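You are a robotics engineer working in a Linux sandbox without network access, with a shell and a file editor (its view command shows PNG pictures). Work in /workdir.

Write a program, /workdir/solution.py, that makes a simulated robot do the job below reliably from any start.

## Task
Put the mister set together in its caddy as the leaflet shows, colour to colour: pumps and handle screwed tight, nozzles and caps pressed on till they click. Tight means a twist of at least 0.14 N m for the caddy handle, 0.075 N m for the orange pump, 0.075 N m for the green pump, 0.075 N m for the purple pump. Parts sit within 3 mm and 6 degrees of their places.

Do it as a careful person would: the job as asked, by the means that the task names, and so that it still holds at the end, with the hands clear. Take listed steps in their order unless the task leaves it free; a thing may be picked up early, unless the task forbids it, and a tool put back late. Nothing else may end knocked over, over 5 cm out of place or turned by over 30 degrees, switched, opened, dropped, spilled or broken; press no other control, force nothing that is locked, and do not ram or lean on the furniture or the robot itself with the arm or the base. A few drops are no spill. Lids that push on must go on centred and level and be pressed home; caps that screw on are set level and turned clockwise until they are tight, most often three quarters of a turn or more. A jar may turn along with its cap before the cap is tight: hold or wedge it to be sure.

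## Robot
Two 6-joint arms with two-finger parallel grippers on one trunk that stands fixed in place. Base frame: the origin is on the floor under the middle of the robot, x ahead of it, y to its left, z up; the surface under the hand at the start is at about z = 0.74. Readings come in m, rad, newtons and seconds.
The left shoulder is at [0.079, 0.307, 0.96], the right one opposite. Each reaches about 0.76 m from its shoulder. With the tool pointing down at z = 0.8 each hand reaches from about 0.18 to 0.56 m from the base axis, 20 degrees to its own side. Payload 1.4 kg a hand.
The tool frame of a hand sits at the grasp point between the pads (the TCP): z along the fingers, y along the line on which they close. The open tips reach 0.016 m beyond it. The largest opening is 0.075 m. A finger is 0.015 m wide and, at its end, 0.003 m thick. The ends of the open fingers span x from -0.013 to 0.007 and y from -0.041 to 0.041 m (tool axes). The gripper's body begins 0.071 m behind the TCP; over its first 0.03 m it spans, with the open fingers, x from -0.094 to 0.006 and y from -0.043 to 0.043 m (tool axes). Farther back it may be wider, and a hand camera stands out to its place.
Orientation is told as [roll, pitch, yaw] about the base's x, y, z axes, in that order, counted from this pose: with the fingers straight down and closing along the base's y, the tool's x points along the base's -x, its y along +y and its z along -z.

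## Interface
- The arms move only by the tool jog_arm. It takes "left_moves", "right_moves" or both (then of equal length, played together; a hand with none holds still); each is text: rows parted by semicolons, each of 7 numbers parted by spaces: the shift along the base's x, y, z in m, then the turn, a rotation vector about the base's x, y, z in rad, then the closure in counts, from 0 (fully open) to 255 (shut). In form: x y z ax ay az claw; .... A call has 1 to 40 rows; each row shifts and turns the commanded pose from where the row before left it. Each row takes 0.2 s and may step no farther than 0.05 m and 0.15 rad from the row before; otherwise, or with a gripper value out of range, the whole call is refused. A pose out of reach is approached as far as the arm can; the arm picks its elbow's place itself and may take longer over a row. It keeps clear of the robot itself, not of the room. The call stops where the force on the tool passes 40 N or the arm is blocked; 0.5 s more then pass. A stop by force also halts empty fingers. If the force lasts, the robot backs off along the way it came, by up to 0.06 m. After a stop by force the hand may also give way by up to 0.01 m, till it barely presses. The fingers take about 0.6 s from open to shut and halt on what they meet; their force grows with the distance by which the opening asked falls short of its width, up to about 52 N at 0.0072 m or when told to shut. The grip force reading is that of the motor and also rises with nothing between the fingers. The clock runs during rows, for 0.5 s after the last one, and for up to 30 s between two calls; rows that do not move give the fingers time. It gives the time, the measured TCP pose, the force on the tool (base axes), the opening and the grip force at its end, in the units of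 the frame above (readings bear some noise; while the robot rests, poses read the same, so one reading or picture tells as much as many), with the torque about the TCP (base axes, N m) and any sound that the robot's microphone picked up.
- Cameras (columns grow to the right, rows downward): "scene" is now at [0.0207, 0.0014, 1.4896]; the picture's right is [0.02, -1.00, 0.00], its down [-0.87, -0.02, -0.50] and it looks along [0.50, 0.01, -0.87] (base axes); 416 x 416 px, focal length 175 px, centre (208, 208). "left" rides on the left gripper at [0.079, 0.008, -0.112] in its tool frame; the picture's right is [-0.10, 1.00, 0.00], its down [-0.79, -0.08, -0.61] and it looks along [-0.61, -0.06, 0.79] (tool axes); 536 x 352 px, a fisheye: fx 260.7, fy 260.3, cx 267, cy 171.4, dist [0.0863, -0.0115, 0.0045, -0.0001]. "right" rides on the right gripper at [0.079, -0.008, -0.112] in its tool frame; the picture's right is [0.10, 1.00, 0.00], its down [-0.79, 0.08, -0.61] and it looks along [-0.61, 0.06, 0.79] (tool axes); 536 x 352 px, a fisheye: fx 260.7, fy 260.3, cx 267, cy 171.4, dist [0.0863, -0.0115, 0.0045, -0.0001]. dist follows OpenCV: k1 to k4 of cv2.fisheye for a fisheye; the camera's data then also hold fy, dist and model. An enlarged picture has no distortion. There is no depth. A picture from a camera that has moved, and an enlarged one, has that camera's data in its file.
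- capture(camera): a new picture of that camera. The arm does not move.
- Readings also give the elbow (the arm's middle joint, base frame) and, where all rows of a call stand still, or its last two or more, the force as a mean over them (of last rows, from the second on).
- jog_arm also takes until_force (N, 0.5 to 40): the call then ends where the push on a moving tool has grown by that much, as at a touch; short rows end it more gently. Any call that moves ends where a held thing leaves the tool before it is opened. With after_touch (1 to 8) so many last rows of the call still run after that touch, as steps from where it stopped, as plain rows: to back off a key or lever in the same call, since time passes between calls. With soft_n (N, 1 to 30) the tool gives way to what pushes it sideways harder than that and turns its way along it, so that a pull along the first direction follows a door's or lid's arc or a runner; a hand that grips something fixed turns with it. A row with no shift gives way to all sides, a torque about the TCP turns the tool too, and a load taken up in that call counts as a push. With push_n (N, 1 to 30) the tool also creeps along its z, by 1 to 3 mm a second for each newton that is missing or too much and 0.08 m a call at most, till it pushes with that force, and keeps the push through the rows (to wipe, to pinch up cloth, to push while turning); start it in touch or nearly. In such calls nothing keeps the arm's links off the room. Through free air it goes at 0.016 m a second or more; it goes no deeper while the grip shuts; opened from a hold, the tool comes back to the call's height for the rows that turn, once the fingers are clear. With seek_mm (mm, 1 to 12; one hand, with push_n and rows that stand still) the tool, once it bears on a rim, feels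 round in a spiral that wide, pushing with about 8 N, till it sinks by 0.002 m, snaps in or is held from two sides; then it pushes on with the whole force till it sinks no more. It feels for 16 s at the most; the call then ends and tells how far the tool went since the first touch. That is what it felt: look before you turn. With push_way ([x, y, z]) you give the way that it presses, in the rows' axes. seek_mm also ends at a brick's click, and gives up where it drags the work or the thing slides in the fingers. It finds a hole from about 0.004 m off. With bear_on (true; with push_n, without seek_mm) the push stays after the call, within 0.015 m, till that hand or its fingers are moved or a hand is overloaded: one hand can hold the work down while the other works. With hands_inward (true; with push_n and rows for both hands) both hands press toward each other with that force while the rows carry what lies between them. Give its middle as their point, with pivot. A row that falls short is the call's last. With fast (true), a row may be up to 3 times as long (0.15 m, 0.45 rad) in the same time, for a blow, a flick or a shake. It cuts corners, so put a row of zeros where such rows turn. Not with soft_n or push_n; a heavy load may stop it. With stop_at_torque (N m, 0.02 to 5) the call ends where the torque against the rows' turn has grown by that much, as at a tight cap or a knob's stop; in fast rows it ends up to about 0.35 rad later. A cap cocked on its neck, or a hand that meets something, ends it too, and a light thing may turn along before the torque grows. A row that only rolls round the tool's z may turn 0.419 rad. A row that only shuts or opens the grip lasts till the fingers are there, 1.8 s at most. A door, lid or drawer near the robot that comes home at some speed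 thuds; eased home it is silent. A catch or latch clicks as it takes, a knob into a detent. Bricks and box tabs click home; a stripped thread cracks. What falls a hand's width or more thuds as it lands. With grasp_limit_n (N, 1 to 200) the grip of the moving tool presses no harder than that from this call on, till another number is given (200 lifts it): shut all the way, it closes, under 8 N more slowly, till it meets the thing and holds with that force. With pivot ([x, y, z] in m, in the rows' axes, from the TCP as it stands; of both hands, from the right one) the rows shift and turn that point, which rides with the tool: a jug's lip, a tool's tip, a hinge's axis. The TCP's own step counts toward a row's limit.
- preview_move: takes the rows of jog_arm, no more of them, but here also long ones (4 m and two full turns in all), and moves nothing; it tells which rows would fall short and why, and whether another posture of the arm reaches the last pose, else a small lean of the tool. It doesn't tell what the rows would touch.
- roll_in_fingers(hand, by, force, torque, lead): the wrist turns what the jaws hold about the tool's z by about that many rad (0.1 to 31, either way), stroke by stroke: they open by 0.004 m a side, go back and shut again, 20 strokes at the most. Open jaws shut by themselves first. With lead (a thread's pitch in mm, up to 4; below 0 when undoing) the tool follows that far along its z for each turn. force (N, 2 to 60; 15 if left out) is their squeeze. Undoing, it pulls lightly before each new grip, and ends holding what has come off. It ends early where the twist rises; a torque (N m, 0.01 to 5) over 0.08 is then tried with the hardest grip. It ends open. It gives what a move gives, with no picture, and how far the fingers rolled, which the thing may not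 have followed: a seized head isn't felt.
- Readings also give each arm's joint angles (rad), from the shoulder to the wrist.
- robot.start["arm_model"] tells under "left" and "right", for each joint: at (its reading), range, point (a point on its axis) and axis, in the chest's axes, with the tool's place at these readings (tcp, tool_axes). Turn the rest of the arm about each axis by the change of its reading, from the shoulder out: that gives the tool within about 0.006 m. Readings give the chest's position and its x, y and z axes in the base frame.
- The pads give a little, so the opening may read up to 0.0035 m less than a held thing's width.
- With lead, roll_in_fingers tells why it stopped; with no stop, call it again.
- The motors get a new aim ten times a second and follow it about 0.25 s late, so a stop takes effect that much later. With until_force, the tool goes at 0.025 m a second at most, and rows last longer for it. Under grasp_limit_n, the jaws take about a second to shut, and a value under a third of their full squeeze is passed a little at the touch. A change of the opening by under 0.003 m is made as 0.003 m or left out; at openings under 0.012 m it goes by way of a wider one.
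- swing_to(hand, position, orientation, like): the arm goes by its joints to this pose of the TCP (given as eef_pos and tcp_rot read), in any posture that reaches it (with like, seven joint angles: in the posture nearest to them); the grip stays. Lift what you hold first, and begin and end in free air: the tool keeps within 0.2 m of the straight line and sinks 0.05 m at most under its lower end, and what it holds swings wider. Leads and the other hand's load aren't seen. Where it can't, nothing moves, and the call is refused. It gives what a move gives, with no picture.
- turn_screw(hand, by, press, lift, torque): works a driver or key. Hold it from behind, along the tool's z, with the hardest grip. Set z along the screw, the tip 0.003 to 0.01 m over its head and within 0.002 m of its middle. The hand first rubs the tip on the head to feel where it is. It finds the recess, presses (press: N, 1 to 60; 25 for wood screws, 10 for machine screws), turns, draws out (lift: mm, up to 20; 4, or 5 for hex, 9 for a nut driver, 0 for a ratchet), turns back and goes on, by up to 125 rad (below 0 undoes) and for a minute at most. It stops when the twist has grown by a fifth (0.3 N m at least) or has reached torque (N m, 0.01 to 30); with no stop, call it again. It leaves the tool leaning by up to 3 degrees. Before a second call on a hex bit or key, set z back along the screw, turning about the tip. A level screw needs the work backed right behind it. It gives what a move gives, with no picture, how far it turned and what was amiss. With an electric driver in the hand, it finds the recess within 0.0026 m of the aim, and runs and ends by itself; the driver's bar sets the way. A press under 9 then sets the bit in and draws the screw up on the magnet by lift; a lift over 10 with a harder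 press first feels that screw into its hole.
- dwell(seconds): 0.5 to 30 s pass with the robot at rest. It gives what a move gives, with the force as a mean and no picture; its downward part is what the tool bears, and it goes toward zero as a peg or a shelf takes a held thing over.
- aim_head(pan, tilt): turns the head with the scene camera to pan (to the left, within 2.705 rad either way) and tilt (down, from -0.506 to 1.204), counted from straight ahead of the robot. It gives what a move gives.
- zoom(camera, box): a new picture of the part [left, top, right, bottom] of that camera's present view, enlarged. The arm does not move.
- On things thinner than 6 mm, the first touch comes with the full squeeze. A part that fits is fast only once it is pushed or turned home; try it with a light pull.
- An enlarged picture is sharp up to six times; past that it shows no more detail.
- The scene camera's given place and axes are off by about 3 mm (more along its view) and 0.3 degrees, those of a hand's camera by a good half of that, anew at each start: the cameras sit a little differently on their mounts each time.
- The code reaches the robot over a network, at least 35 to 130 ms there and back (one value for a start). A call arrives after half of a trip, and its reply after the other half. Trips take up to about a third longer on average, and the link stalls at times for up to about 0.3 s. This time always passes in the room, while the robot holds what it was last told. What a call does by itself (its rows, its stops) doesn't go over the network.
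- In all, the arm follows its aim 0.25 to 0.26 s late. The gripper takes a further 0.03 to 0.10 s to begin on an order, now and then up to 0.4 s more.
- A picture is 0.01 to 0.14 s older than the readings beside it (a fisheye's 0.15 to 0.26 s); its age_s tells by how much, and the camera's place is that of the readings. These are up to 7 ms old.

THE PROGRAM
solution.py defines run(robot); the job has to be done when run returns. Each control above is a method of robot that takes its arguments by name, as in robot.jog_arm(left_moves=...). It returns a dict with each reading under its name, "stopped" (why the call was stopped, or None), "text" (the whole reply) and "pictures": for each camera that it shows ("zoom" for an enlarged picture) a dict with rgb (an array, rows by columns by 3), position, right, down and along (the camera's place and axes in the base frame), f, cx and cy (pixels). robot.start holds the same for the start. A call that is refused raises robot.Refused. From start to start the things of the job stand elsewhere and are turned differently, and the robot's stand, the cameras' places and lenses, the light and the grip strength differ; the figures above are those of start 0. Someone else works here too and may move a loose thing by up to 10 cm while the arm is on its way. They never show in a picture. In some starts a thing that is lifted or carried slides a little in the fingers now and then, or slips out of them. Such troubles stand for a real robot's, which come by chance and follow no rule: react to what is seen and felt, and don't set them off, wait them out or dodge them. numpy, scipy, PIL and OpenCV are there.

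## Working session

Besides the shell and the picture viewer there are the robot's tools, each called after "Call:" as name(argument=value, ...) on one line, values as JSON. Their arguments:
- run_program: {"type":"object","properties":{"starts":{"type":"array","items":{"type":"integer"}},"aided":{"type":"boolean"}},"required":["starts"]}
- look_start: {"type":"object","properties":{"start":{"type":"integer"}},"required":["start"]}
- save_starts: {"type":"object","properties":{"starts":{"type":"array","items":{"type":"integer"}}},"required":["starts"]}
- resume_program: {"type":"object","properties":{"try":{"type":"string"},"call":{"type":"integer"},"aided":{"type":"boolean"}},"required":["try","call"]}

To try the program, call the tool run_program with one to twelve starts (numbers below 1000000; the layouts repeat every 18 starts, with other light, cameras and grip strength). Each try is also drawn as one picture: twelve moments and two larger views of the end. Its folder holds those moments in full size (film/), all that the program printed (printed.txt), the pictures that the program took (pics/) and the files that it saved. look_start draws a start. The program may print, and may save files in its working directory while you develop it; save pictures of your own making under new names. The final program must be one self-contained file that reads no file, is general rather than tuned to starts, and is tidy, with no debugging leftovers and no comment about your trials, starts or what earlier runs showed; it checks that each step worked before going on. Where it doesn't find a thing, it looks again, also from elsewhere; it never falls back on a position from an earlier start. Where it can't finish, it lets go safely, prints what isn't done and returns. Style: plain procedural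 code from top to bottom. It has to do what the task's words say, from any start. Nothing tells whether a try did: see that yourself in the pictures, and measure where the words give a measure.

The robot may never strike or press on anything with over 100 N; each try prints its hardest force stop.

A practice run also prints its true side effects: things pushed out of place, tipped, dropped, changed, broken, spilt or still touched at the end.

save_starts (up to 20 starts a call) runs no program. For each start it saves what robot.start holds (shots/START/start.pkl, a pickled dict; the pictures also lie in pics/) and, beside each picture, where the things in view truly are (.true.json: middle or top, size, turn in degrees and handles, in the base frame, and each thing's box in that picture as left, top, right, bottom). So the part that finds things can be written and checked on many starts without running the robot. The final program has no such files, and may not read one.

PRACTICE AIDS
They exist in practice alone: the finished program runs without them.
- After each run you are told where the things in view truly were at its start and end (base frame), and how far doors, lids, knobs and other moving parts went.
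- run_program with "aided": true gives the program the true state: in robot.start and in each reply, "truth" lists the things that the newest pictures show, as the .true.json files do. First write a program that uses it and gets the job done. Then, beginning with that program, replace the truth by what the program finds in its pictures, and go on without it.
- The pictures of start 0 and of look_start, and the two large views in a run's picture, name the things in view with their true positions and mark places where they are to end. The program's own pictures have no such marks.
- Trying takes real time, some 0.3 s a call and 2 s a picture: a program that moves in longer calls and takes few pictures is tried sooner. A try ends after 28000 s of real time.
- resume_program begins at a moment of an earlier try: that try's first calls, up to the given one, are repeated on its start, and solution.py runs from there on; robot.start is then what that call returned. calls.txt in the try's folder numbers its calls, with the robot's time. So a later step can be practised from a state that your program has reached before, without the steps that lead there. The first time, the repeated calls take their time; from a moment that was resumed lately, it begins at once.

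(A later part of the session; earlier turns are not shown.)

Call:
run_program(starts=[248,249,250,251,252,253,255,256,257,258,259,260], aided=false)

```text
start 248: the program ran to its end; ended at 1752 s after 1005 calls; force stops 0; side effects: none; picture: runs/066_start248/film.png
truly, at the start (base frame, m): bamboo caddy middle [0.47, 0.062, 0.76], turned -8.0 degrees; orange bottle middle [0.507, 0.195, 0.782], turned 8.0 degrees; green bottle middle [0.607, 0.23, 0.782], turned -35.0 degrees; purple bottle middle [0.453, 0.295, 0.782], turned -145.0 degrees; refill funnel middle [0.494, -0.305, 0.813], turned 176.0 degrees; caddy handle middle [0.535, 0.284, 0.812], turned 147.0 degrees; orange pump middle [0.341, -0.349, 0.753], turned 86.0 degrees; orange nozzle middle [0.608, -0.405, 0.747], turned -70.0 degrees; orange cap middle [0.295, 0.184, 0.754], turned -178.0 degrees; green pump middle [0.397, -0.218, 0.753], turned -72.0 degrees; green nozzle middle [0.286, -0.04, 0.747], turned 75.0 degrees; green cap middle [0.343, 0.091, 0.754], turned 108.0 degrees; purple pump middle [0.538, -0.173, 0.753], turned -122.0 degrees; purple nozzle middle [0.402, -0.442, 0.747], turned 94.0 degrees; purple cap middle [0.553, 0.342, 0.754], turned -136.0 degrees; soap box middle [0.415, 0.485, 0.748], turned -84.0 degrees
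truly, at the end (base frame, m): bamboo caddy middle [0.471, 0.063, 0.76], turned -7.0 degrees; orange bottle middle [0.427, 0.03, 0.791], turned -4.0 degrees; green bottle middle [0.437, 0.107, 0.791], turned -75.0 degrees; purple bottle middle [0.514, 0.098, 0.791], turned -149.0 degrees; refill funnel middle [0.505, 0.02, 0.77], turned -145.0 degrees; caddy handle middle [0.471, 0.063, 0.841], turned 117.0 degrees; orange pump middle [0.427, 0.03, 0.81], turned -127.0 degrees; orange nozzle middle [0.427, 0.03, 0.852], turned -34.0 degrees; orange cap middle [0.427, 0.03, 0.852], turned -162.0 degrees; green pump middle [0.437, 0.107, 0.81], turned -137.0 degrees; green nozzle middle [0.437, 0.107, 0.852], turned 116.0 degrees; green cap middle [0.437, 0.107, 0.852], turned 130.0 degrees; purple pump middle [0.514, 0.098, 0.81], turned -93.0 degrees; purple nozzle middle [0.514, 0.098, 0.853], turned 157.0 degrees; purple cap middle [0.514, 0.098, 0.852], turned -89.0 degrees; pink mailer right front ear middle [0.319, 0.685, 0.741], turned to -0.0 degrees (shut 90.0, open 0.0)
truly, parts that move: pink mailer right front ear turns from 90 (shut) to 0 (open) degrees: -0 at the start, -0 to -0 on the way, -0 at the end
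The mister set is together.

start 249: the program ran to its end; ended at 1981 s after 1131 calls; force stops 0; side effects: none; picture: runs/066_start249/film.png
truly, at the start (base frame, m): bamboo caddy middle [0.543, -0.009, 0.76], turned 15.0 degrees; orange bottle middle [0.341, 0.37, 0.782], turned -180.0 degrees; green bottle middle [0.621, 0.269, 0.782], turned -129.0 degrees; purple bottle middle [0.343, 0.266, 0.782], turned 3.0 degrees; refill funnel middle [0.482, -0.311, 0.813], turned 174.0 degrees; caddy handle middle [0.426, 0.344, 0.812], turned 177.0 degrees; orange pump middle [0.527, -0.36, 0.753], turned -137.0 degrees; orange nozzle middle [0.638, -0.179, 0.747], turned -40.0 degrees; orange cap middle [0.289, -0.071, 0.754], turned -70.0 degrees; green pump middle [0.333, -0.171, 0.753], turned 27.0 degrees; green nozzle middle [0.312, -0.132, 0.747], turned 4.0 degrees; green cap middle [0.339, -0.051, 0.754], turned -155.0 degrees; purple pump middle [0.562, -0.153, 0.753], turned 30.0 degrees; purple nozzle middle [0.329, -0.364, 0.747], turned -33.0 degrees; purple cap middle [0.415, 0.061, 0.754], turned 56.0 degrees; soap box middle [0.415, 0.485, 0.748], turned -84.0 degrees
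truly, at the end (base frame, m): bamboo caddy middle [0.539, -0.009, 0.76], turned 20.0 degrees; orange bottle middle [0.516, -0.059, 0.791], turned -111.0 degrees; green bottle middle [0.489, 0.014, 0.791], turned -150.0 degrees; purple bottle middle [0.562, 0.042, 0.791], turned 154.0 degrees; refill funnel middle [0.59, -0.031, 0.77], turned -160.0 degrees; caddy handle middle [0.539, -0.009, 0.841], turned 128.0 degrees; orange pump middle [0.516, -0.059, 0.81], turned -79.0 degrees; orange nozzle middle [0.516, -0.059, 0.852], turned 20.0 degrees; orange cap middle [0.516, -0.059, 0.852], turned -86.0 degrees; green pump middle [0.489, 0.014, 0.81], turned 179.0 degrees; green nozzle middle [0.489, 0.014, 0.853], turned 36.0 degrees; green cap middle [0.489, 0.014, 0.852], turned -162.0 degrees; purple pump middle [0.562, 0.042, 0.81], turned -135.0 degrees; purple cap middle [0.562, 0.042, 0.852], turned 70.0 degrees; pink mailer right front ear middle [0.319, 0.685, 0.741], turned to -0.0 degrees (shut 90.0, open 0.0); pink mailer right inner wall middle [0.405, 0.606, 0.741], turned to 0.0 degrees (shut 90.0, open 0.0)
truly, parts that move: pink mailer right front ear turns from 90 (shut) to 0 (open) degrees: -0 at the start, -0 to -0 on the way, -0 at the end; pink mailer right inner wall turns from 90 (shut) to 0 (open) degrees: 0 at the start, 0 to 0 on the way, 0 at the end
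Trouble: the seat of the orange cap does not show
The mister set is together.

start 250: the program ran to its end; ended at 1875 s after 1093 calls; force stops 0; side effects: none; picture: runs/066_start250/film.png
truly, at the start (base frame, m): bamboo caddy middle [0.532, 0.126, 0.76], turned -94.0 degrees; orange bottle middle [0.54, -0.051, 0.782], turned 113.0 degrees; green bottle middle [0.669, 0.017, 0.782], turned 75.0 degrees; purple bottle middle [0.439, 0.409, 0.782], turned -44.0 degrees; refill funnel middle [0.62, -0.305, 0.813], turned -176.0 degrees; caddy handle middle [0.656, 0.382, 0.812], turned 143.0 degrees; orange pump middle [0.499, -0.386, 0.753], turned 116.0 degrees; orange nozzle middle [0.504, -0.137, 0.747], turned 66.0 degrees; green pump middle [0.435, -0.249, 0.753], turned 176.0 degrees; green nozzle middle [0.413, -0.162, 0.747], turned -172.0 degrees; green cap middle [0.402, 0.091, 0.754], turned -144.0 degrees; purple pump middle [0.507, -0.226, 0.753], turned -19.0 degrees; purple nozzle middle [0.454, -0.128, 0.747], turned 50.0 degrees; purple cap middle [0.451, -0.074, 0.754], turned -169.0 degrees; soap box middle [0.515, 0.485, 0.748], turned -84.0 degrees; pump holder middle [0.618, -0.279, 0.775], turned -86.0 degrees
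truly, at the end (base frame, m): bamboo caddy middle [0.534, 0.129, 0.76], turned -91.0 degrees; orange bottle middle [0.496, 0.169, 0.791], turned 130.0 degrees; green bottle middle [0.574, 0.168, 0.791], turned 66.0 degrees; purple bottle middle [0.572, 0.09, 0.791], turned 88.0 degrees; refill funnel middle [0.494, 0.091, 0.77], turned -128.0 degrees; caddy handle middle [0.534, 0.129, 0.841], turned 114.0 degrees; orange pump middle [0.496, 0.169, 0.81], turned -134.0 degrees; orange nozzle middle [0.496, 0.169, 0.852], turned 95.0 degrees; orange cap middle [0.496, 0.169, 0.852], turned -59.0 degrees; green pump middle [0.574, 0.168, 0.81], turned -122.0 degrees; green nozzle middle [0.574, 0.168, 0.852], turned -137.0 degrees; green cap middle [0.574, 0.168, 0.852], turned -121.0 degrees; purple pump middle [0.572, 0.09, 0.81], turned -61.0 degrees; purple nozzle middle [0.572, 0.09, 0.853], turned 38.0 degrees; purple cap middle [0.572, 0.09, 0.852], turned -147.0 degrees
The mister set is together.

start 251: the program ran to its end; ended at 1863 s after 1029 calls; force stops 0; side effects: none; picture: runs/066_start251/film.png
truly, at the start (base frame, m): bamboo caddy middle [0.34, 0.116, 0.76], turned -165.0 degrees; orange bottle middle [0.679, 0.47, 0.782], turned 142.0 degrees; green bottle middle [0.328, 0.515, 0.782], turned 76.0 degrees; purple bottle middle [0.51, 0.39, 0.782], turned 3.0 degrees; refill funnel middle [0.522, -0.079, 0.813], turned 172.0 degrees; caddy handle middle [0.388, 0.422, 0.812], turned 168.0 degrees; orange pump middle [0.436, 0.035, 0.753], turned 153.0 degrees; orange nozzle middle [0.379, -0.017, 0.747], turned 43.0 degrees; orange cap middle [0.542, 0.152, 0.754], turned -152.0 degrees; green cap middle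 [0.471, 0.248, 0.754], turned -45.0 degrees; purple pump middle [0.444, -0.167, 0.753], turned -123.0 degrees; purple nozzle middle [0.486, 0.186, 0.747], turned 1.0 degrees; purple cap middle [0.518, 0.528, 0.754], turned 62.0 degrees; long blue tile middle [0.471, -0.592, 0.744], turned -94.0 degrees; soap box middle [0.415, 0.685, 0.748], turned -84.0 degrees; long brown tile middle [0.471, -0.7, 0.744], turned -94.0 degrees
truly, at the end (base frame, m): bamboo caddy middle [0.34, 0.116, 0.76], turned -165.0 degrees; orange bottle middle [0.366, 0.164, 0.791], turned 132.0 degrees; green bottle middle [0.387, 0.089, 0.791], turned 7.0 degrees; purple bottle middle [0.311, 0.069, 0.791], turned 114.0 degrees; refill funnel middle [0.293, 0.144, 0.77], turned -147.0 degrees; caddy handle middle [0.34, 0.116, 0.841], turned 96.0 degrees; orange pump middle [0.366, 0.164, 0.81], turned 0.0 degrees; orange nozzle middle [0.366, 0.164, 0.852], turned 46.0 degrees; orange cap middle [0.366, 0.164, 0.852], turned -160.0 degrees; green pump middle [0.387, 0.089, 0.81], turned -75.0 degrees; green cap middle [0.387, 0.089, 0.852], turned -83.0 degrees; purple pump middle [0.311, 0.069, 0.81], turned 88.0 degrees; purple nozzle middle [0.311, 0.069, 0.852], turned -26.0 degrees; purple cap middle [0.311, 0.069, 0.852], turned 8.0 degrees
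truly, parts that move: pink mailer right inner wall turns from 90 (shut) to 0 (open) degrees: 0 at the start, 0 to 0 on the way, 0 at the end
The mister set is together.

start 252: the program ran to its end; ended at 1924 s after 1117 calls; force stops 0; side effects: none; picture: runs/066_start252/film.png
truly, at the start (base frame, m): bamboo caddy middle [0.485, -0.008, 0.76], turned -175.0 degrees; orange bottle middle [0.542, 0.135, 0.782], turned 167.0 degrees; green bottle middle [0.446, 0.251, 0.782], turned 158.0 degrees; purple bottle middle [0.431, 0.403, 0.782], turned -9.0 degrees; refill funnel middle [0.461, -0.332, 0.813], turned -158.0 degrees; caddy handle middle [0.313, 0.251, 0.812], turned -164.0 degrees; orange pump middle [0.52, -0.453, 0.753], turned -14.0 degrees; orange nozzle middle [0.391, -0.151, 0.747], turned -151.0 degrees; orange cap middle [0.365, 0.131, 0.754], turned -11.0 degrees; green pump middle [0.373, -0.296, 0.752], turned -130.0 degrees; green nozzle middle [0.346, 0.044, 0.747], turned 33.0 degrees; green cap middle [0.353, 0.189, 0.754], turned -174.0 degrees; purple pump middle [0.563, -0.38, 0.753], turned -179.0 degrees; purple nozzle middle [0.534, -0.159, 0.747], turned 21.0 degrees; purple cap middle [0.288, 0.333, 0.754], turned 92.0 degrees; pump holder middle [0.451, -0.307, 0.775], turned -68.0 degrees
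truly, at the end (base frame, m): bamboo caddy middle [0.484, -0.006, 0.76], turned -172.0 degrees; orange bottle middle [0.517, 0.038, 0.791], turned 167.0 degrees; green bottle middle [0.527, -0.04, 0.791], turned 164.0 degrees; purple bottle middle [0.45, -0.05, 0.791], turned -56.0 degrees; refill funnel middle [0.44, 0.027, 0.77], turned -113.0 degrees; caddy handle middle [0.484, -0.006, 0.841], turned 174.0 degrees; orange pump middle [0.517, 0.038, 0.81], turned -121.0 degrees; orange nozzle middle [0.517, 0.038, 0.852], turned -121.0 degrees; orange cap middle [0.517, 0.038, 0.852], turned -15.0 degrees; green pump middle [0.527, -0.04, 0.81], turned 169.0 degrees; green nozzle middle [0.527, -0.04, 0.852], turned 23.0 degrees; green cap middle [0.527, -0.04, 0.852], turned 152.0 degrees; purple pump middle [0.45, -0.05, 0.81], turned -126.0 degrees; purple cap middle [0.45, -0.05, 0.852], turned 110.0 degrees; pink mailer right front ear middle [0.319, 0.685, 0.741], turned to -0.0 degrees (shut 90.0, open 0.0); pink mailer right inner wall middle [0.405, 0.606, 0.741], turned to 0.0 degrees (shut 90.0, open 0.0)
truly, parts that move: pink mailer right front ear turns from 90 (shut) to 0 (open) degrees: -0 at the start, -0 to -0 on the way, -0 at the end; pink mailer right inner wall turns from 90 (shut) to 0 (open) degrees: 0 at the start, 0 to 0 on the way, 0 at the end
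The mister set is together.

start 253: the program ran to its end; ended at 1803 s after 1040 calls; force stops 0; side effects: none; picture: runs/066_start253/film.png
truly, at the start (base frame, m): bamboo caddy middle [0.504, -0.034, 0.76], turned 28.0 degrees; orange bottle middle [0.417, 0.13, 0.782], turned -135.0 degrees; green bottle middle [0.659, 0.29, 0.782], turned -103.0 degrees; purple bottle middle [0.528, 0.127, 0.782], turned 159.0 degrees; refill funnel middle [0.605, -0.296, 0.813], turned 180.0 degrees; caddy handle middle [0.543, 0.338, 0.812], turned 155.0 degrees; orange pump middle [0.383, -0.207, 0.753], turned -95.0 degrees; orange cap middle [0.537, 0.282, 0.754], turned -68.0 degrees; green pump middle [0.725, -0.35, 0.752], turned 128.0 degrees; green nozzle middle [0.433, -0.201, 0.747], turned -93.0 degrees; green cap middle [0.437, 0.307, 0.754], turned -2.0 degrees; purple pump middle [0.388, -0.365, 0.755], turned 81.0 degrees; purple nozzle middle [0.389, -0.391, 0.747], turned 147.0 degrees; purple cap middle [0.416, 0.239, 0.754], turned 2.0 degrees; soap box middle [0.515, 0.485, 0.748], turned -84.0 degrees; pink mailer right inner wall middle [0.505, 0.606, 0.741], turned to 0.0 degrees (shut 90.0, open 0.0)
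truly, at the end (base frame, m): bamboo caddy middle [0.504, -0.032, 0.76], turned 29.0 degrees; orange bottle middle [0.49, -0.085, 0.791], turned -145.0 degrees; green bottle middle [0.45, -0.017, 0.791], turned -149.0 degrees; purple bottle middle [0.519, 0.021, 0.791], turned 155.0 degrees; refill funnel middle [0.558, -0.047, 0.77], turned -151.0 degrees; caddy handle middle [0.504, -0.032, 0.841], turned 117.0 degrees; orange pump middle [0.49, -0.085, 0.81], turned -153.0 degrees; orange cap middle [0.49, -0.085, 0.852], turned -170.0 degrees; green pump middle [0.45, -0.017, 0.81], turned 165.0 degrees; green nozzle middle [0.45, -0.017, 0.852], turned -70.0 degrees; green cap middle [0.45, -0.017, 0.852], turned -38.0 degrees; purple pump middle [0.519, 0.021, 0.81], turned -144.0 degrees; purple nozzle middle [0.519, 0.021, 0.852], turned -166.0 degrees; purple cap middle [0.519, 0.021, 0.852], turned -17.0 degrees
truly, parts that move: pink mailer right inner wall turns from 90 (shut) to 0 (open) degrees: 0 at the start, 0 to 0 on the way, 0 at the end
Trouble: neither hand can get the green pump to its place
Trouble: neither hand can get the green pump to its place
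The mister set is together.

start 255: the program ran to its end; ended at 1863 s after 1012 calls; force stops 0; side effects: none; picture: runs/066_start255/film.png
truly, at the start (base frame, m): bamboo caddy middle [0.487, 0.127, 0.76], turned 5.0 degrees; orange bottle middle [0.364, 0.498, 0.782], turned 76.0 degrees; green bottle middle [0.328, 0.414, 0.782], turned -35.0 degrees; purple bottle middle [0.349, 0.238, 0.782], turned -6.0 degrees; refill funnel middle [0.516, -0.18, 0.813], turned -178.0 degrees; caddy handle middle [0.44, 0.383, 0.812], turned -163.0 degrees; orange pump middle [0.395, -0.269, 0.753], turned 145.0 degrees; orange nozzle middle [0.636, -0.159, 0.747], turned 1.0 degrees; orange cap middle [0.386, 0.326, 0.754], turned -66.0 degrees; green pump middle [0.591, -0.096, 0.752], turned -112.0 degrees; green nozzle middle [0.433, -0.026, 0.747], turned -72.0 degrees; green cap middle [0.601, 0.278, 0.754], turned 10.0 degrees; purple pump middle [0.467, -0.205, 0.761], turned 74.0 degrees; purple nozzle middle [0.367, -0.157, 0.747], turned -180.0 degrees; purple cap middle [0.338, 0.1, 0.754], turned 32.0 degrees; pump holder middle [0.515, -0.154, 0.775], turned -88.0 degrees
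truly, at the end (base frame, m): bamboo caddy middle [0.487, 0.127, 0.76], turned 5.0 degrees; orange bottle middle [0.451, 0.086, 0.791], turned 26.0 degrees; green bottle middle [0.444, 0.163, 0.791], turned -69.0 degrees; purple bottle middle [0.523, 0.17, 0.791], turned -7.0 degrees; refill funnel middle [0.53, 0.091, 0.77], turned -152.0 degrees; caddy handle middle [0.487, 0.127, 0.841], turned 167.0 degrees; orange pump middle [0.451, 0.086, 0.81], turned -121.0 degrees; orange nozzle middle [0.451, 0.086, 0.852], turned -13.0 degrees; orange cap middle [0.451, 0.086, 0.852], turned -61.0 degrees; green pump middle [0.444, 0.163, 0.81], turned -110.0 degrees; green nozzle middle [0.444, 0.163, 0.852], turned -66.0 degrees; green cap middle [0.444, 0.163, 0.852], turned -10.0 degrees; purple pump middle [0.523, 0.17, 0.81], turned -167.0 degrees; purple nozzle middle [0.523, 0.17, 0.852], turned -138.0 degrees; purple cap middle [0.523, 0.17, 0.852], turned 50.0 degrees
The mister set is together.

start 256: the program ran to its end; ended at 1826 s after 1034 calls; force stops 0; side effects: none; picture: runs/066_start256/film.png
truly, at the start (base frame, m): bamboo caddy middle [0.526, -0.06, 0.76], turned -67.0 degrees; orange bottle middle [0.6, 0.308, 0.782], turned 155.0 degrees; green bottle middle [0.419, 0.15, 0.782], turned 103.0 degrees; purple bottle middle [0.603, 0.089, 0.782], turned 152.0 degrees; refill funnel middle [0.57, -0.323, 0.813], turned -165.0 degrees; caddy handle middle [0.458, 0.253, 0.812], turned -148.0 degrees; orange pump middle [0.43, -0.285, 0.753], turned 147.0 degrees; orange nozzle middle [0.369, -0.436, 0.747], turned 69.0 degrees; orange cap middle [0.346, 0.129, 0.754], turned -169.0 degrees; green pump middle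 [0.352, -0.174, 0.753], turned 15.0 degrees; green nozzle middle [0.518, -0.444, 0.747], turned -46.0 degrees; green cap middle [0.528, 0.276, 0.754], turned 6.0 degrees; purple pump middle [0.363, -0.342, 0.753], turned 161.0 degrees; purple nozzle middle [0.405, -0.3, 0.747], turned -111.0 degrees; purple cap middle [0.485, 0.161, 0.754], turned -92.0 degrees; pump holder middle [0.564, -0.298, 0.775], turned -75.0 degrees
truly, at the end (base frame, m): bamboo caddy middle [0.526, -0.06, 0.76], turned -67.0 degrees; orange bottle middle [0.475, -0.039, 0.791], turned 120.0 degrees; green bottle middle [0.546, -0.008, 0.791], turned 5.0 degrees; purple bottle middle [0.577, -0.08, 0.791], turned 179.0 degrees; refill funnel middle [0.505, -0.111, 0.77], turned -144.0 degrees; caddy handle middle [0.526, -0.06, 0.841], turned 163.0 degrees; orange pump middle [0.475, -0.039, 0.81], turned -169.0 degrees; orange nozzle middle [0.475, -0.039, 0.852], turned 129.0 degrees; orange cap middle [0.475, -0.039, 0.852], turned 167.0 degrees; green pump middle [0.546, -0.008, 0.811], turned 125.0 degrees; green nozzle middle [0.546, -0.008, 0.853], turned -4.0 degrees; green cap middle [0.546, -0.008, 0.853], turned 48.0 degrees; purple pump middle [0.577, -0.08, 0.81], turned -152.0 degrees; purple nozzle middle [0.577, -0.08, 0.852], turned -87.0 degrees; purple cap middle [0.577, -0.08, 0.852], turned -110.0 degrees; pink mailer right front ear middle [0.368, 0.635, 0.741], turned to -0.0 degrees (shut 90.0, open 0.0)
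truly, parts that move: pink mailer right front ear turns from 90 (shut) to 0 (open) degrees: -0 at the start, -0 to -0 on the way, -0 at the end
Trouble: no clear way for the left arm
The mister set is together.

start 257: the program ran to its end; ended at 1894 s after 1107 calls; force stops 0; side effects: none; picture: runs/066_start257/film.png
truly, at the start (base frame, m): bamboo caddy middle [0.507, -0.102, 0.76], turned 144.0 degrees; orange bottle middle [0.423, 0.172, 0.782], turned -7.0 degrees; green bottle middle [0.463, 0.058, 0.782], turned -101.0 degrees; purple bottle middle [0.525, 0.073, 0.782], turned 77.0 degrees; refill funnel middle [0.571, -0.382, 0.813], turned 164.0 degrees; caddy handle middle [0.511, 0.208, 0.812], turned 151.0 degrees; orange pump middle [0.698, -0.148, 0.753], turned -151.0 degrees; orange nozzle middle [0.422, -0.26, 0.747], turned 125.0 degrees; orange cap middle [0.723, 0.221, 0.754], turned -88.0 degrees; green pump middle [0.371, -0.27, 0.753], turned -162.0 degrees; green nozzle middle [0.719, -0.462, 0.747], turned 96.0 degrees; green cap middle [0.689, 0.092, 0.754], turned 176.0 degrees; purple pump middle [0.365, -0.323, 0.753], turned 138.0 degrees; purple nozzle middle [0.716, -0.245, 0.747], turned -81.0 degrees; purple cap middle [0.617, 0.196, 0.754], turned -140.0 degrees; soap box middle [0.515, 0.385, 0.748], turned -84.0 degrees
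truly, at the end (base frame, m): bamboo caddy middle [0.507, -0.1, 0.76], turned 146.0 degrees; orange bottle middle [0.561, -0.089, 0.791], turned -30.0 degrees; green bottle middle [0.518, -0.154, 0.791], turned -106.0 degrees; purple bottle middle [0.453, -0.111, 0.791], turned 75.0 degrees; refill funnel middle [0.497, -0.046, 0.77], turned -161.0 degrees; caddy handle middle [0.507, -0.1, 0.841], turned 122.0 degrees; orange pump middle [0.561, -0.089, 0.81], turned -131.0 degrees; orange nozzle middle [0.561, -0.089, 0.852], turned 140.0 degrees; orange cap middle [0.561, -0.089, 0.852], turned -110.0 degrees; green pump middle [0.518, -0.154, 0.81], turned -146.0 degrees; green nozzle middle [0.518, -0.154, 0.852], turned 100.0 degrees; green cap middle [0.518, -0.154, 0.852], turned 142.0 degrees; purple pump middle [0.453, -0.111, 0.81], turned -134.0 degrees; purple nozzle middle [0.453, -0.111, 0.852], turned -44.0 degrees; purple cap middle [0.453, -0.111, 0.852], turned -120.0 degrees; pink mailer right front ear middle [0.419, 0.585, 0.741], turned to -0.0 degrees (shut 90.0, open 0.0)
truly, parts that move: pink mailer right front ear turns from 90 (shut) to 0 (open) degrees: -0 at the start, -0 to -0 on the way, -0 at the end
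The mister set is together.

start 258: the program ran to its end; ended at 1908 s after 1103 calls; force stops 0; side effects: none; picture: runs/066_start258/film.png
truly, at the start (base frame, m): bamboo caddy middle [0.497, -0.07, 0.76], turned -87.0 degrees; orange bottle middle [0.638, 0.021, 0.782], turned -166.0 degrees; green bottle middle [0.535, 0.078, 0.782], turned 159.0 degrees; purple bottle middle [0.65, 0.264, 0.782], turned -139.0 degrees; refill funnel middle [0.603, -0.309, 0.813], turned 176.0 degrees; caddy handle middle [0.561, 0.307, 0.812], turned 169.0 degrees; orange pump middle [0.451, -0.255, 0.753], turned 67.0 degrees; orange nozzle middle [0.38, -0.33, 0.747], turned 32.0 degrees; orange cap middle [0.358, 0.2, 0.754], turned 65.0 degrees; green pump middle [0.484, -0.407, 0.753], turned 20.0 degrees; green nozzle middle [0.37, -0.075, 0.747], turned -168.0 degrees; green cap middle [0.377, 0.131, 0.754], turned -118.0 degrees; purple pump middle [0.401, -0.203, 0.753], turned -47.0 degrees; purple nozzle middle [0.465, -0.437, 0.747], turned -18.0 degrees; purple cap middle [0.377, 0.072, 0.754], turned -50.0 degrees; soap box middle [0.465, 0.435, 0.748], turned -84.0 degrees
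truly, at the end (base frame, m): bamboo caddy middle [0.499, -0.068, 0.76], turned -86.0 degrees; orange bottle middle [0.457, -0.032, 0.791], turned -161.0 degrees; green bottle middle [0.535, -0.027, 0.791], turned -81.0 degrees; purple bottle middle [0.54, -0.104, 0.791], turned 153.0 degrees; refill funnel middle [0.464, -0.109, 0.77], turned -158.0 degrees; caddy handle middle [0.499, -0.068, 0.841], turned 117.0 degrees; orange pump middle [0.457, -0.032, 0.81], turned -131.0 degrees; orange nozzle middle [0.457, -0.032, 0.852], turned 78.0 degrees; orange cap middle [0.457, -0.032, 0.852], turned 45.0 degrees; green pump middle [0.535, -0.027, 0.81], turned -52.0 degrees; green nozzle middle [0.535, -0.027, 0.852], turned -177.0 degrees; green cap middle [0.535, -0.027, 0.852], turned -114.0 degrees; purple pump middle [0.54, -0.104, 0.81], turned -157.0 degrees; purple cap middle [0.54, -0.104, 0.852], turned -76.0 degrees; pink mailer right front ear middle [0.369, 0.635, 0.741], turned to -0.0 degrees (shut 90.0, open 0.0)
truly, parts that move: pink mailer right front ear turns from 90 (shut) to 0 (open) degrees: -0 at the start, -0 to -0 on the way, -0 at the end
Trouble: the green nozzle has not gone home
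Trouble: the green nozzle does not show on its seat
The mister set is together.

start 259: the program ran to its end; ended at 1877 s after 1080 calls; force stops 0; side effects: none; picture: runs/066_start259/film.png
truly, at the start (base frame, m): bamboo caddy middle [0.538, 0.056, 0.76], turned 10.0 degrees; orange bottle middle [0.369, 0.199, 0.782], turned 41.0 degrees; green bottle middle [0.357, 0.322, 0.782], turned -158.0 degrees; purple bottle middle [0.565, 0.208, 0.782], turned -130.0 degrees; refill funnel middle [0.551, -0.204, 0.813], turned 180.0 degrees; caddy handle middle [0.575, 0.426, 0.812], turned 175.0 degrees; orange pump middle [0.644, -0.141, 0.753], turned -58.0 degrees; orange nozzle middle [0.429, -0.284, 0.747], turned 121.0 degrees; orange cap middle [0.475, 0.487, 0.754], turned -143.0 degrees; green pump middle [0.44, -0.242, 0.752], turned -39.0 degrees; green nozzle middle [0.461, -0.159, 0.747], turned -68.0 degrees; green cap middle [0.383, 0.043, 0.754], turned -8.0 degrees; purple pump middle [0.383, -0.224, 0.753], turned 89.0 degrees; purple nozzle middle [0.38, -0.096, 0.747], turned 100.0 degrees; purple cap middle [0.553, 0.369, 0.754], turned -132.0 degrees; pump holder middle [0.551, -0.178, 0.775], turned -90.0 degrees
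truly, at the end (base frame, m): bamboo caddy middle [0.538, 0.057, 0.76], turned 10.0 degrees; orange bottle middle [0.507, 0.013, 0.791], turned 46.0 degrees; green bottle middle [0.492, 0.089, 0.791], turned -174.0 degrees; purple bottle middle [0.569, 0.103, 0.791], turned -132.0 degrees; refill funnel middle [0.584, 0.026, 0.77], turned -161.0 degrees; caddy handle middle [0.538, 0.057, 0.841], turned 150.0 degrees; orange pump middle [0.507, 0.013, 0.81], turned -118.0 degrees; orange cap middle [0.507, 0.013, 0.852], turned 161.0 degrees; green pump middle [0.492, 0.089, 0.81], turned -143.0 degrees; green nozzle middle [0.492, 0.089, 0.852], turned -45.0 degrees; green cap middle [0.492, 0.089, 0.852], turned 3.0 degrees; purple pump middle [0.569, 0.103, 0.81], turned 175.0 degrees; purple nozzle middle [0.569, 0.103, 0.852], turned 128.0 degrees; purple cap middle [0.569, 0.103, 0.852], turned 167.0 degrees
Trouble: the seat of the orange cap does not show
The mister set is together.

start 260: the program ran to its end; ended at 2008 s after 1119 calls; force stops 0; side effects: none; picture: runs/066_start260/film.png
truly, at the start (base frame, m): bamboo caddy middle [0.525, 0.025, 0.76], turned -90.0 degrees; orange bottle middle [0.492, 0.398, 0.782], turned -18.0 degrees; green bottle middle [0.497, 0.251, 0.782], turned 122.0 degrees; purple bottle middle [0.385, 0.134, 0.782], turned 77.0 degrees; refill funnel middle [0.645, -0.251, 0.813], turned -172.0 degrees; caddy handle middle [0.431, 0.342, 0.812], turned -158.0 degrees; orange pump middle [0.442, -0.11, 0.753], turned -124.0 degrees; orange nozzle middle [0.402, -0.004, 0.747], turned -23.0 degrees; orange cap middle [0.368, 0.25, 0.754], turned -169.0 degrees; green pump middle [0.648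, -0.014, 0.753], turned -147.0 degrees; green nozzle middle [0.406, -0.124, 0.747], turned 127.0 degrees; green cap middle [0.456, 0.174, 0.754], turned 70.0 degrees; purple pump middle [0.577, -0.133, 0.753], turned 77.0 degrees; purple nozzle middle [0.366, 0.021, 0.747], turned -107.0 degrees; purple cap middle [0.377, 0.321, 0.754], turned -8.0 degrees; soap box middle [0.465, 0.535, 0.748], turned -84.0 degrees
truly, at the end (base frame, m): bamboo caddy middle [0.526, 0.028, 0.76], turned -87.0 degrees; orange bottle middle [0.485, 0.065, 0.791], turned -2.0 degrees; green bottle middle [0.563, 0.069, 0.791], turned 113.0 degrees; purple bottle middle [0.566, -0.009, 0.791], turned 9.0 degrees; refill funnel middle [0.49, -0.012, 0.77], turned -149.0 degrees; caddy handle middle [0.526, 0.028, 0.841], turned -176.0 degrees; orange pump middle [0.485, 0.065, 0.81], turned -136.0 degrees; orange nozzle middle [0.485, 0.065, 0.853], turned -55.0 degrees; orange cap middle [0.485, 0.065, 0.852], turned 170.0 degrees; green pump middle [0.563, 0.069, 0.81], turned 176.0 degrees; green nozzle middle [0.563, 0.069, 0.852], turned 166.0 degrees; green cap middle [0.563, 0.069, 0.852], turned 74.0 degrees; purple pump middle [0.566, -0.009, 0.81], turned 158.0 degrees; purple nozzle middle [0.566, -0.009, 0.852], turned -91.0 degrees; purple cap middle [0.566, -0.009, 0.852], turned -53.0 degrees; pink mailer right front ear middle [0.369, 0.735, 0.741], turned to -0.0 degrees (shut 90.0, open 0.0)
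truly, parts that move: pink mailer right front ear turns from 90 (shut) to 0 (open) degrees: -0 at the start, -0 to -0 on the way, -0 at the end
Trouble: the orange nozzle is not where it was
The mister set is together.
```

```bash
cd /workdir && mkdir -p src_bak_066 && cp solution.py src_bak_066/solution_066.py; ls runs/066_start256 runs/066_start256/film; cat runs/066_start256/printed.txt | head; wc -l runs/066_start256/calls.txt; head -5 runs/066_start256/calls.txt | cut -c1-300
```

```text
runs/066_start256:
calls.txt
film
film.png
pics
printed.txt
solution.py

runs/066_start256/film:
00_0s.png
01_66s.png
02_109s.png
03_182s.png
04_297s.png
05_457s.png
06_630s.png
07_867s.png
08_1071s.png
09_1325s.png
10_1550s.png
11_1826s.png
Trouble: no clear way for the left arm
The mister set is together.
1034 runs/066_start256/calls.txt
1 5.0 s jog_arm
2 8.8 s jog_arm
3 8.9 s zoom
4 8.9 s zoom
5 9.0 s zoom
```

View /workdir/runs/066_start249/film.png

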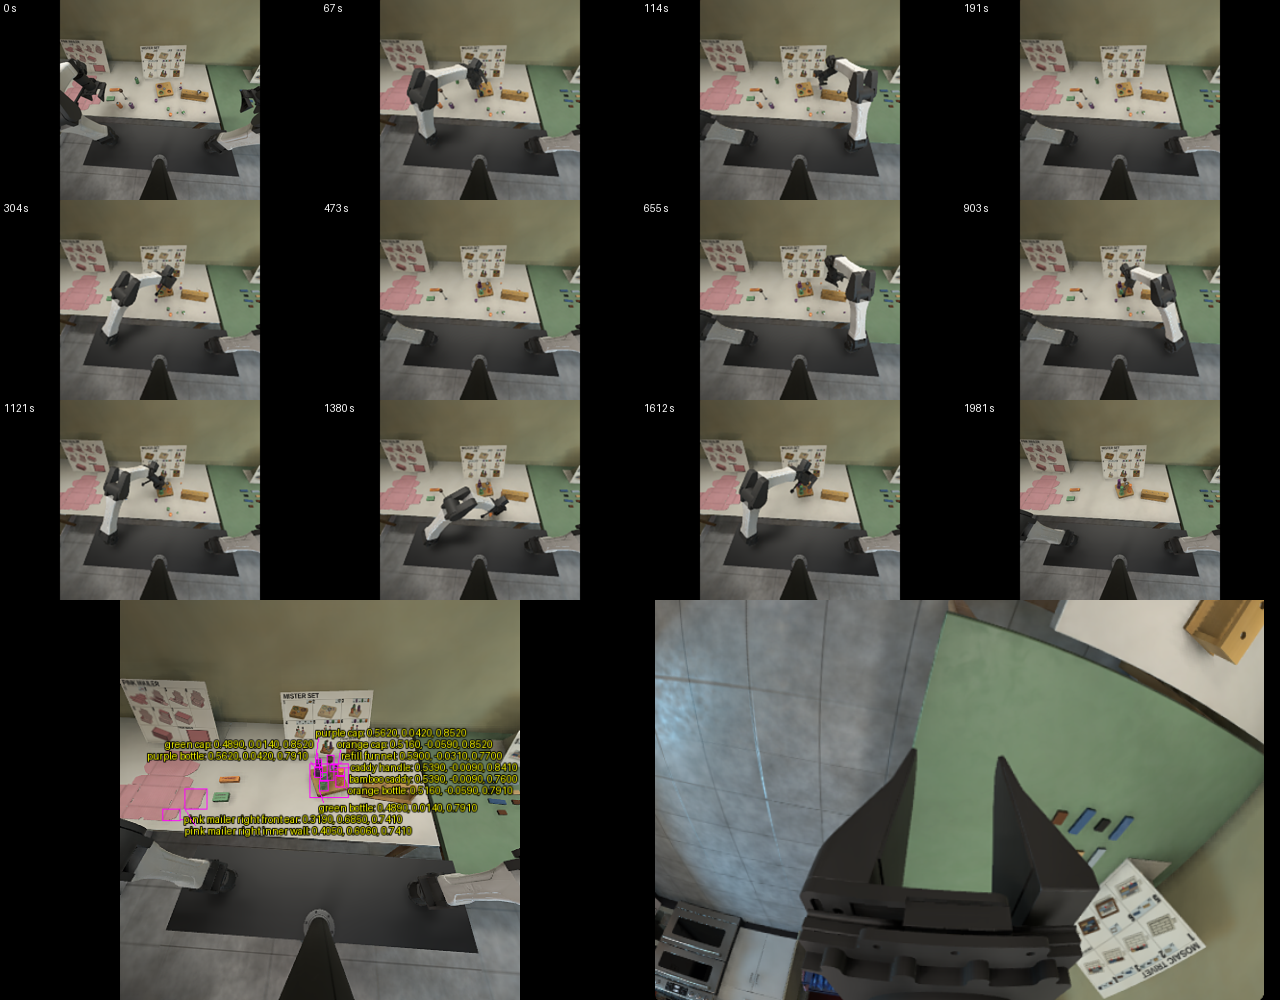

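```bash
cd /workdir && cat tools/sheet.py; for s in 249 251 252 253 258 259; do echo $s; ls runs/066_start$s/pics | grep png | tail -8 | tr '\n' ' '; echo; tail -12 runs/066_start$s/calls.txt | tr '\n' ';'; echo; done
```

```text
"""sheet.py RUN first last [cols] : contact sheet of the hand-camera zooms of a run"""
import sys, glob, json, os, cv2, numpy as np
run, a, b = sys.argv[1], int(sys.argv[2]), int(sys.argv[3]); cols = int(sys.argv[4]) if len(sys.argv) > 4 else 6
ims = []
for f in sorted(glob.glob('/workdir/runs/%s/pics/*_zoom.png' % run), key=lambda f: int(os.path.basename(f).split('_')[0])):
    k = int(os.path.basename(f).split('_')[0])
    if a <= k <= b and json.load(open(f[:-3] + 'json'))['position'][2] < 1.35:
        im = cv2.resize(cv2.imread(f), (1440 // cols,) * 2, interpolation=cv2.INTER_AREA)
        cv2.putText(im, str(k), (3, 16), 0, .55, (0, 255, 255), 2); ims.append(im)
print(len(ims))
ims += [0 * ims[0]] * (-len(ims) % cols)
cv2.imwrite('/workdir/tmp/sheet.png', np.vstack([np.hstack(ims[i:i + cols]) for i in range(0, len(ims), cols)]))
249
947_zoom.png 950_zoom.png 951_zoom.png 954_zoom.png 963_zoom.png 976_zoom.png 982_zoom.png 987_zoom.png 
1120 1966.1 s jog_arm;1121 1967.1 s jog_arm;1122 1968.1 s jog_arm;1123 1968.8 s swing_to;1124 1969.8 s jog_arm;1125 1971.0 s jog_arm;1126 1972.4 s jog_arm;1127 1972.5 s zoom;1128 1974.1 s jog_arm;1129 1974.9 s jog_arm;1130 1974.9 s zoom;1131 1981.1 s jog_arm;
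251
952_zoom.png 955_zoom.png 959_zoom.png 965_zoom.png 969_zoom.png 970_zoom.png 972_zoom.png 995_zoom.png 
1018 1848.0 s jog_arm;1019 1849.0 s jog_arm;1020 1850.7 s jog_arm;1021 1851.5 s swing_to;1022 1852.5 s jog_arm;1023 1853.7 s jog_arm;1024 1855.3 s jog_arm;1025 1855.4 s zoom;1026 1857.2 s jog_arm;1027 1858.0 s jog_arm;1028 1858.1 s zoom;1029 1863.2 s jog_arm;
252
980_zoom.png 981_zoom.png 982_zoom.png 983_zoom.png 987_zoom.png 993_zoom.png 996_zoom.png 999_zoom.png 
1106 1907.5 s jog_arm;1107 1908.5 s jog_arm;1108 1909.7 s jog_arm;1109 1910.5 s swing_to;1110 1911.5 s jog_arm;1111 1912.7 s jog_arm;1112 1914.5 s jog_arm;1113 1914.7 s zoom;1114 1916.4 s jog_arm;1115 1917.2 s jog_arm;1116 1917.3 s zoom;1117 1923.6 s jog_arm;
253
956_zoom.png 963_zoom.png 965_zoom.png 971_zoom.png 977_zoom.png 982_zoom.png 983_zoom.png 985_zoom.png 
1029 1787.0 s jog_arm;1030 1788.1 s jog_arm;1031 1789.8 s jog_arm;1032 1790.6 s swing_to;1033 1791.6 s jog_arm;1034 1792.7 s jog_arm;1035 1794.5 s jog_arm;1036 1794.5 s zoom;1037 1796.2 s jog_arm;1038 1797.0 s jog_arm;1039 1797.0 s zoom;1040 1803.3 s jog_arm;
258
987_zoom.png 988_zoom.png 989_zoom.png 990_zoom.png 991_zoom.png 992_zoom.png 993_zoom.png 997_zoom.png 
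1092 1890.5 s jog_arm;1093 1891.5 s jog_arm;1094 1893.4 s jog_arm;1095 1894.2 s swing_to;1096 1895.2 s jog_arm;1097 1896.5 s jog_arm;1098 1898.3 s jog_arm;1099 1898.4 s zoom;1100 1900.2 s jog_arm;1101 1901.0 s jog_arm;1102 1901.2 s zoom;1103 1907.5 s jog_arm;
259
977_zoom.png 978_zoom.png 979_zoom.png 980_zoom.png 984_zoom.png 991_zoom.png 994_zoom.png 997_zoom.png 
1069 1860.7 s jog_arm;1070 1861.7 s jog_arm;1071 1863.6 s jog_arm;1072 1864.3 s swing_to;1073 1865.3 s jog_arm;1074 1866.5 s jog_arm;1075 1868.2 s jog_arm;1076 1868.2 s zoom;1077 1869.9 s jog_arm;1078 1870.7 s jog_arm;1079 1870.7 s zoom;1080 1876.7 s jog_arm;
```

```bash
cd /workdir && grep -n "^def " solution.py | sed -n 100,200p; sed -n '/^def run(/,$p' solution.py
```

```text
1115:def carried_by_caddy(pose):
1121:def at_rest(kind, point, yaw, tilt):
1129:def is_propped(kind, pose):
1134:def gap_to_others(name, pose):
1139:def colour_share(view, name, pose):
1160:def fit_resting(view, name, pose, reach, doubt, known=False):
1173:def forget(name):
1179:def footholds(view, points, fallen):
1195:def unseen_by(view, points):
1200:def may_be_table(view, points):
1206:def blobs(view, name, height, propped=False):
1223:def guesses(view, name):
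1238:def stands_clear(name, pose):
1246:def find_part(view, name, hint):
1268:def out_of_sight(view, thing, others):
1273:def refit_resting(view, name):
1291:def find_parts(view, names, hints=None):
1304:def find_clutter(view):
1318:def find_blocks(view):
1341:def drop_the_gone(view):
1356:def missing():
1360:def field():
1368:def look_onto(points, weights, radius, axis=UP, floor=0.0):
1382:def behind_arms(view, points):
1389:def unexplained(view, colour):
1397:def hiding_places(view, name):
1417:def in_full_view(view, name):
1422:def hunt(name, points, weights, count):
1447:def close_view(name, radius, axis=UP):
1453:def look_closely(name):
1463:def shows_mouth(view, kind, pose, end):
1470:def find_mouth(name):
1497:def survey(names, count):
1514:def scene_caddy(near):
1523:def get_ready():
1564:def hold_for(kind, lean, out=PADS[2], height=None, roll=0.0):
1572:def holds_for(kind, step, out=PADS[2], height=None, span=None, roll=0.0):
1579:def squared(hold):
1584:def spins_of(pose, count):
1590:def in_field(hand, points):
1596:def sight_angle(hand, hold):
1602:def shows_in(hand, kind, hold, width):
1610:def strain_of(hand, tools, width, skip, rise=None, watched=(0, 0, 30 * MM), push=0):
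1639:def around(name):
1644:def grasps_of(name, thorough):
1666:def best_spin(hand, name, hold, count=30):
1679:def bare_spots(name):
1691:def free_among(name, poses):
1699:def resting_places(name):
1708:def toppling_places(hand, name):
1718:def may_be_tipped(name):
1723:def on_edge(name, poses):
1732:def resting_strain(hand, name, places, hold):
1740:def stops_for(name):
1756:def way_on(hand, name, hold, stops):
1766:def headroom(name, pose):
1772:def way_out(hand, tool, width, name, hold, height):
1794:def can_come_out(name, option):
1799:def plan_pick(name):
1816:def plan_put(hand, name):
1832:def look_at(hand, name, reach):
1836:def holder():
1840:def still_held(hand):
1844:def refit_load(hand, view):
1871:def check_load(hand, view):
1876:def make_sure_of(name):
1882:def hover_at(name):
1909:def grasp(name):
1937:def pick(name):
1944:def lift(hand, height):
1950:def let_go(hand, state):
1959:def back_off(hand):
1969:def settled(kind, pose):
1975:def put_down(hand, name, pose):
1993:def move_aside(name):
2012:def seat_of(name):
2017:def place_of(name):
2023:def stack_under(name):
2029:def moved_to(pose, place):
2035:def refit_caddy(view, reach):
2046:def glance_at_caddy(hand):
2050:def refit_seat(view, name, reach):
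2064:def look_at_seat(hand, name):
2070:def check_both(hand, name, reach):
2078:def lip_of(name):
2083:def enter(hand, name, spin):
2136:def height_over_place(name):
2140:def shows_on_seat(view, name, heights, needed=0.5):
2154:def side_view(name, yaw=0.0):
2159:def is_on_seat(name):
2165:def inspect(hand, name, heights, may_leave=False):
2174:def seen_on_seat(hand, name, lifted=0.0):
2195:def press_home(hand, name, touch):
2217:def comes_free(hand, name):
2229:def press_on(hand, name):
2245:def count_as_set(name):
2249:def leave_on_seat(hand, name):
2267:def set_on_seat(hand, name, spin):
2279:def press_again(name):
2289:def lean_of(name):
2301:def set_upright(name):
def run(robot):
    start_up(robot)
    if any(not attempt(get_ready) for _ in range(4)):
        assemble()
    for _ in range(2):
        if holder():
            went_well(move_aside, arms[holder()]['load'])
    for hand in HANDS:
        if arms[hand]['load']:
            attempt(let_go, hand, 'loose')
        attempt(park, hand)
    undone = [name for name in PARTS if not is_set(name)]
    print('Not done: ' + ', '.join(undone) if undone else 'The mister set is together.')
```

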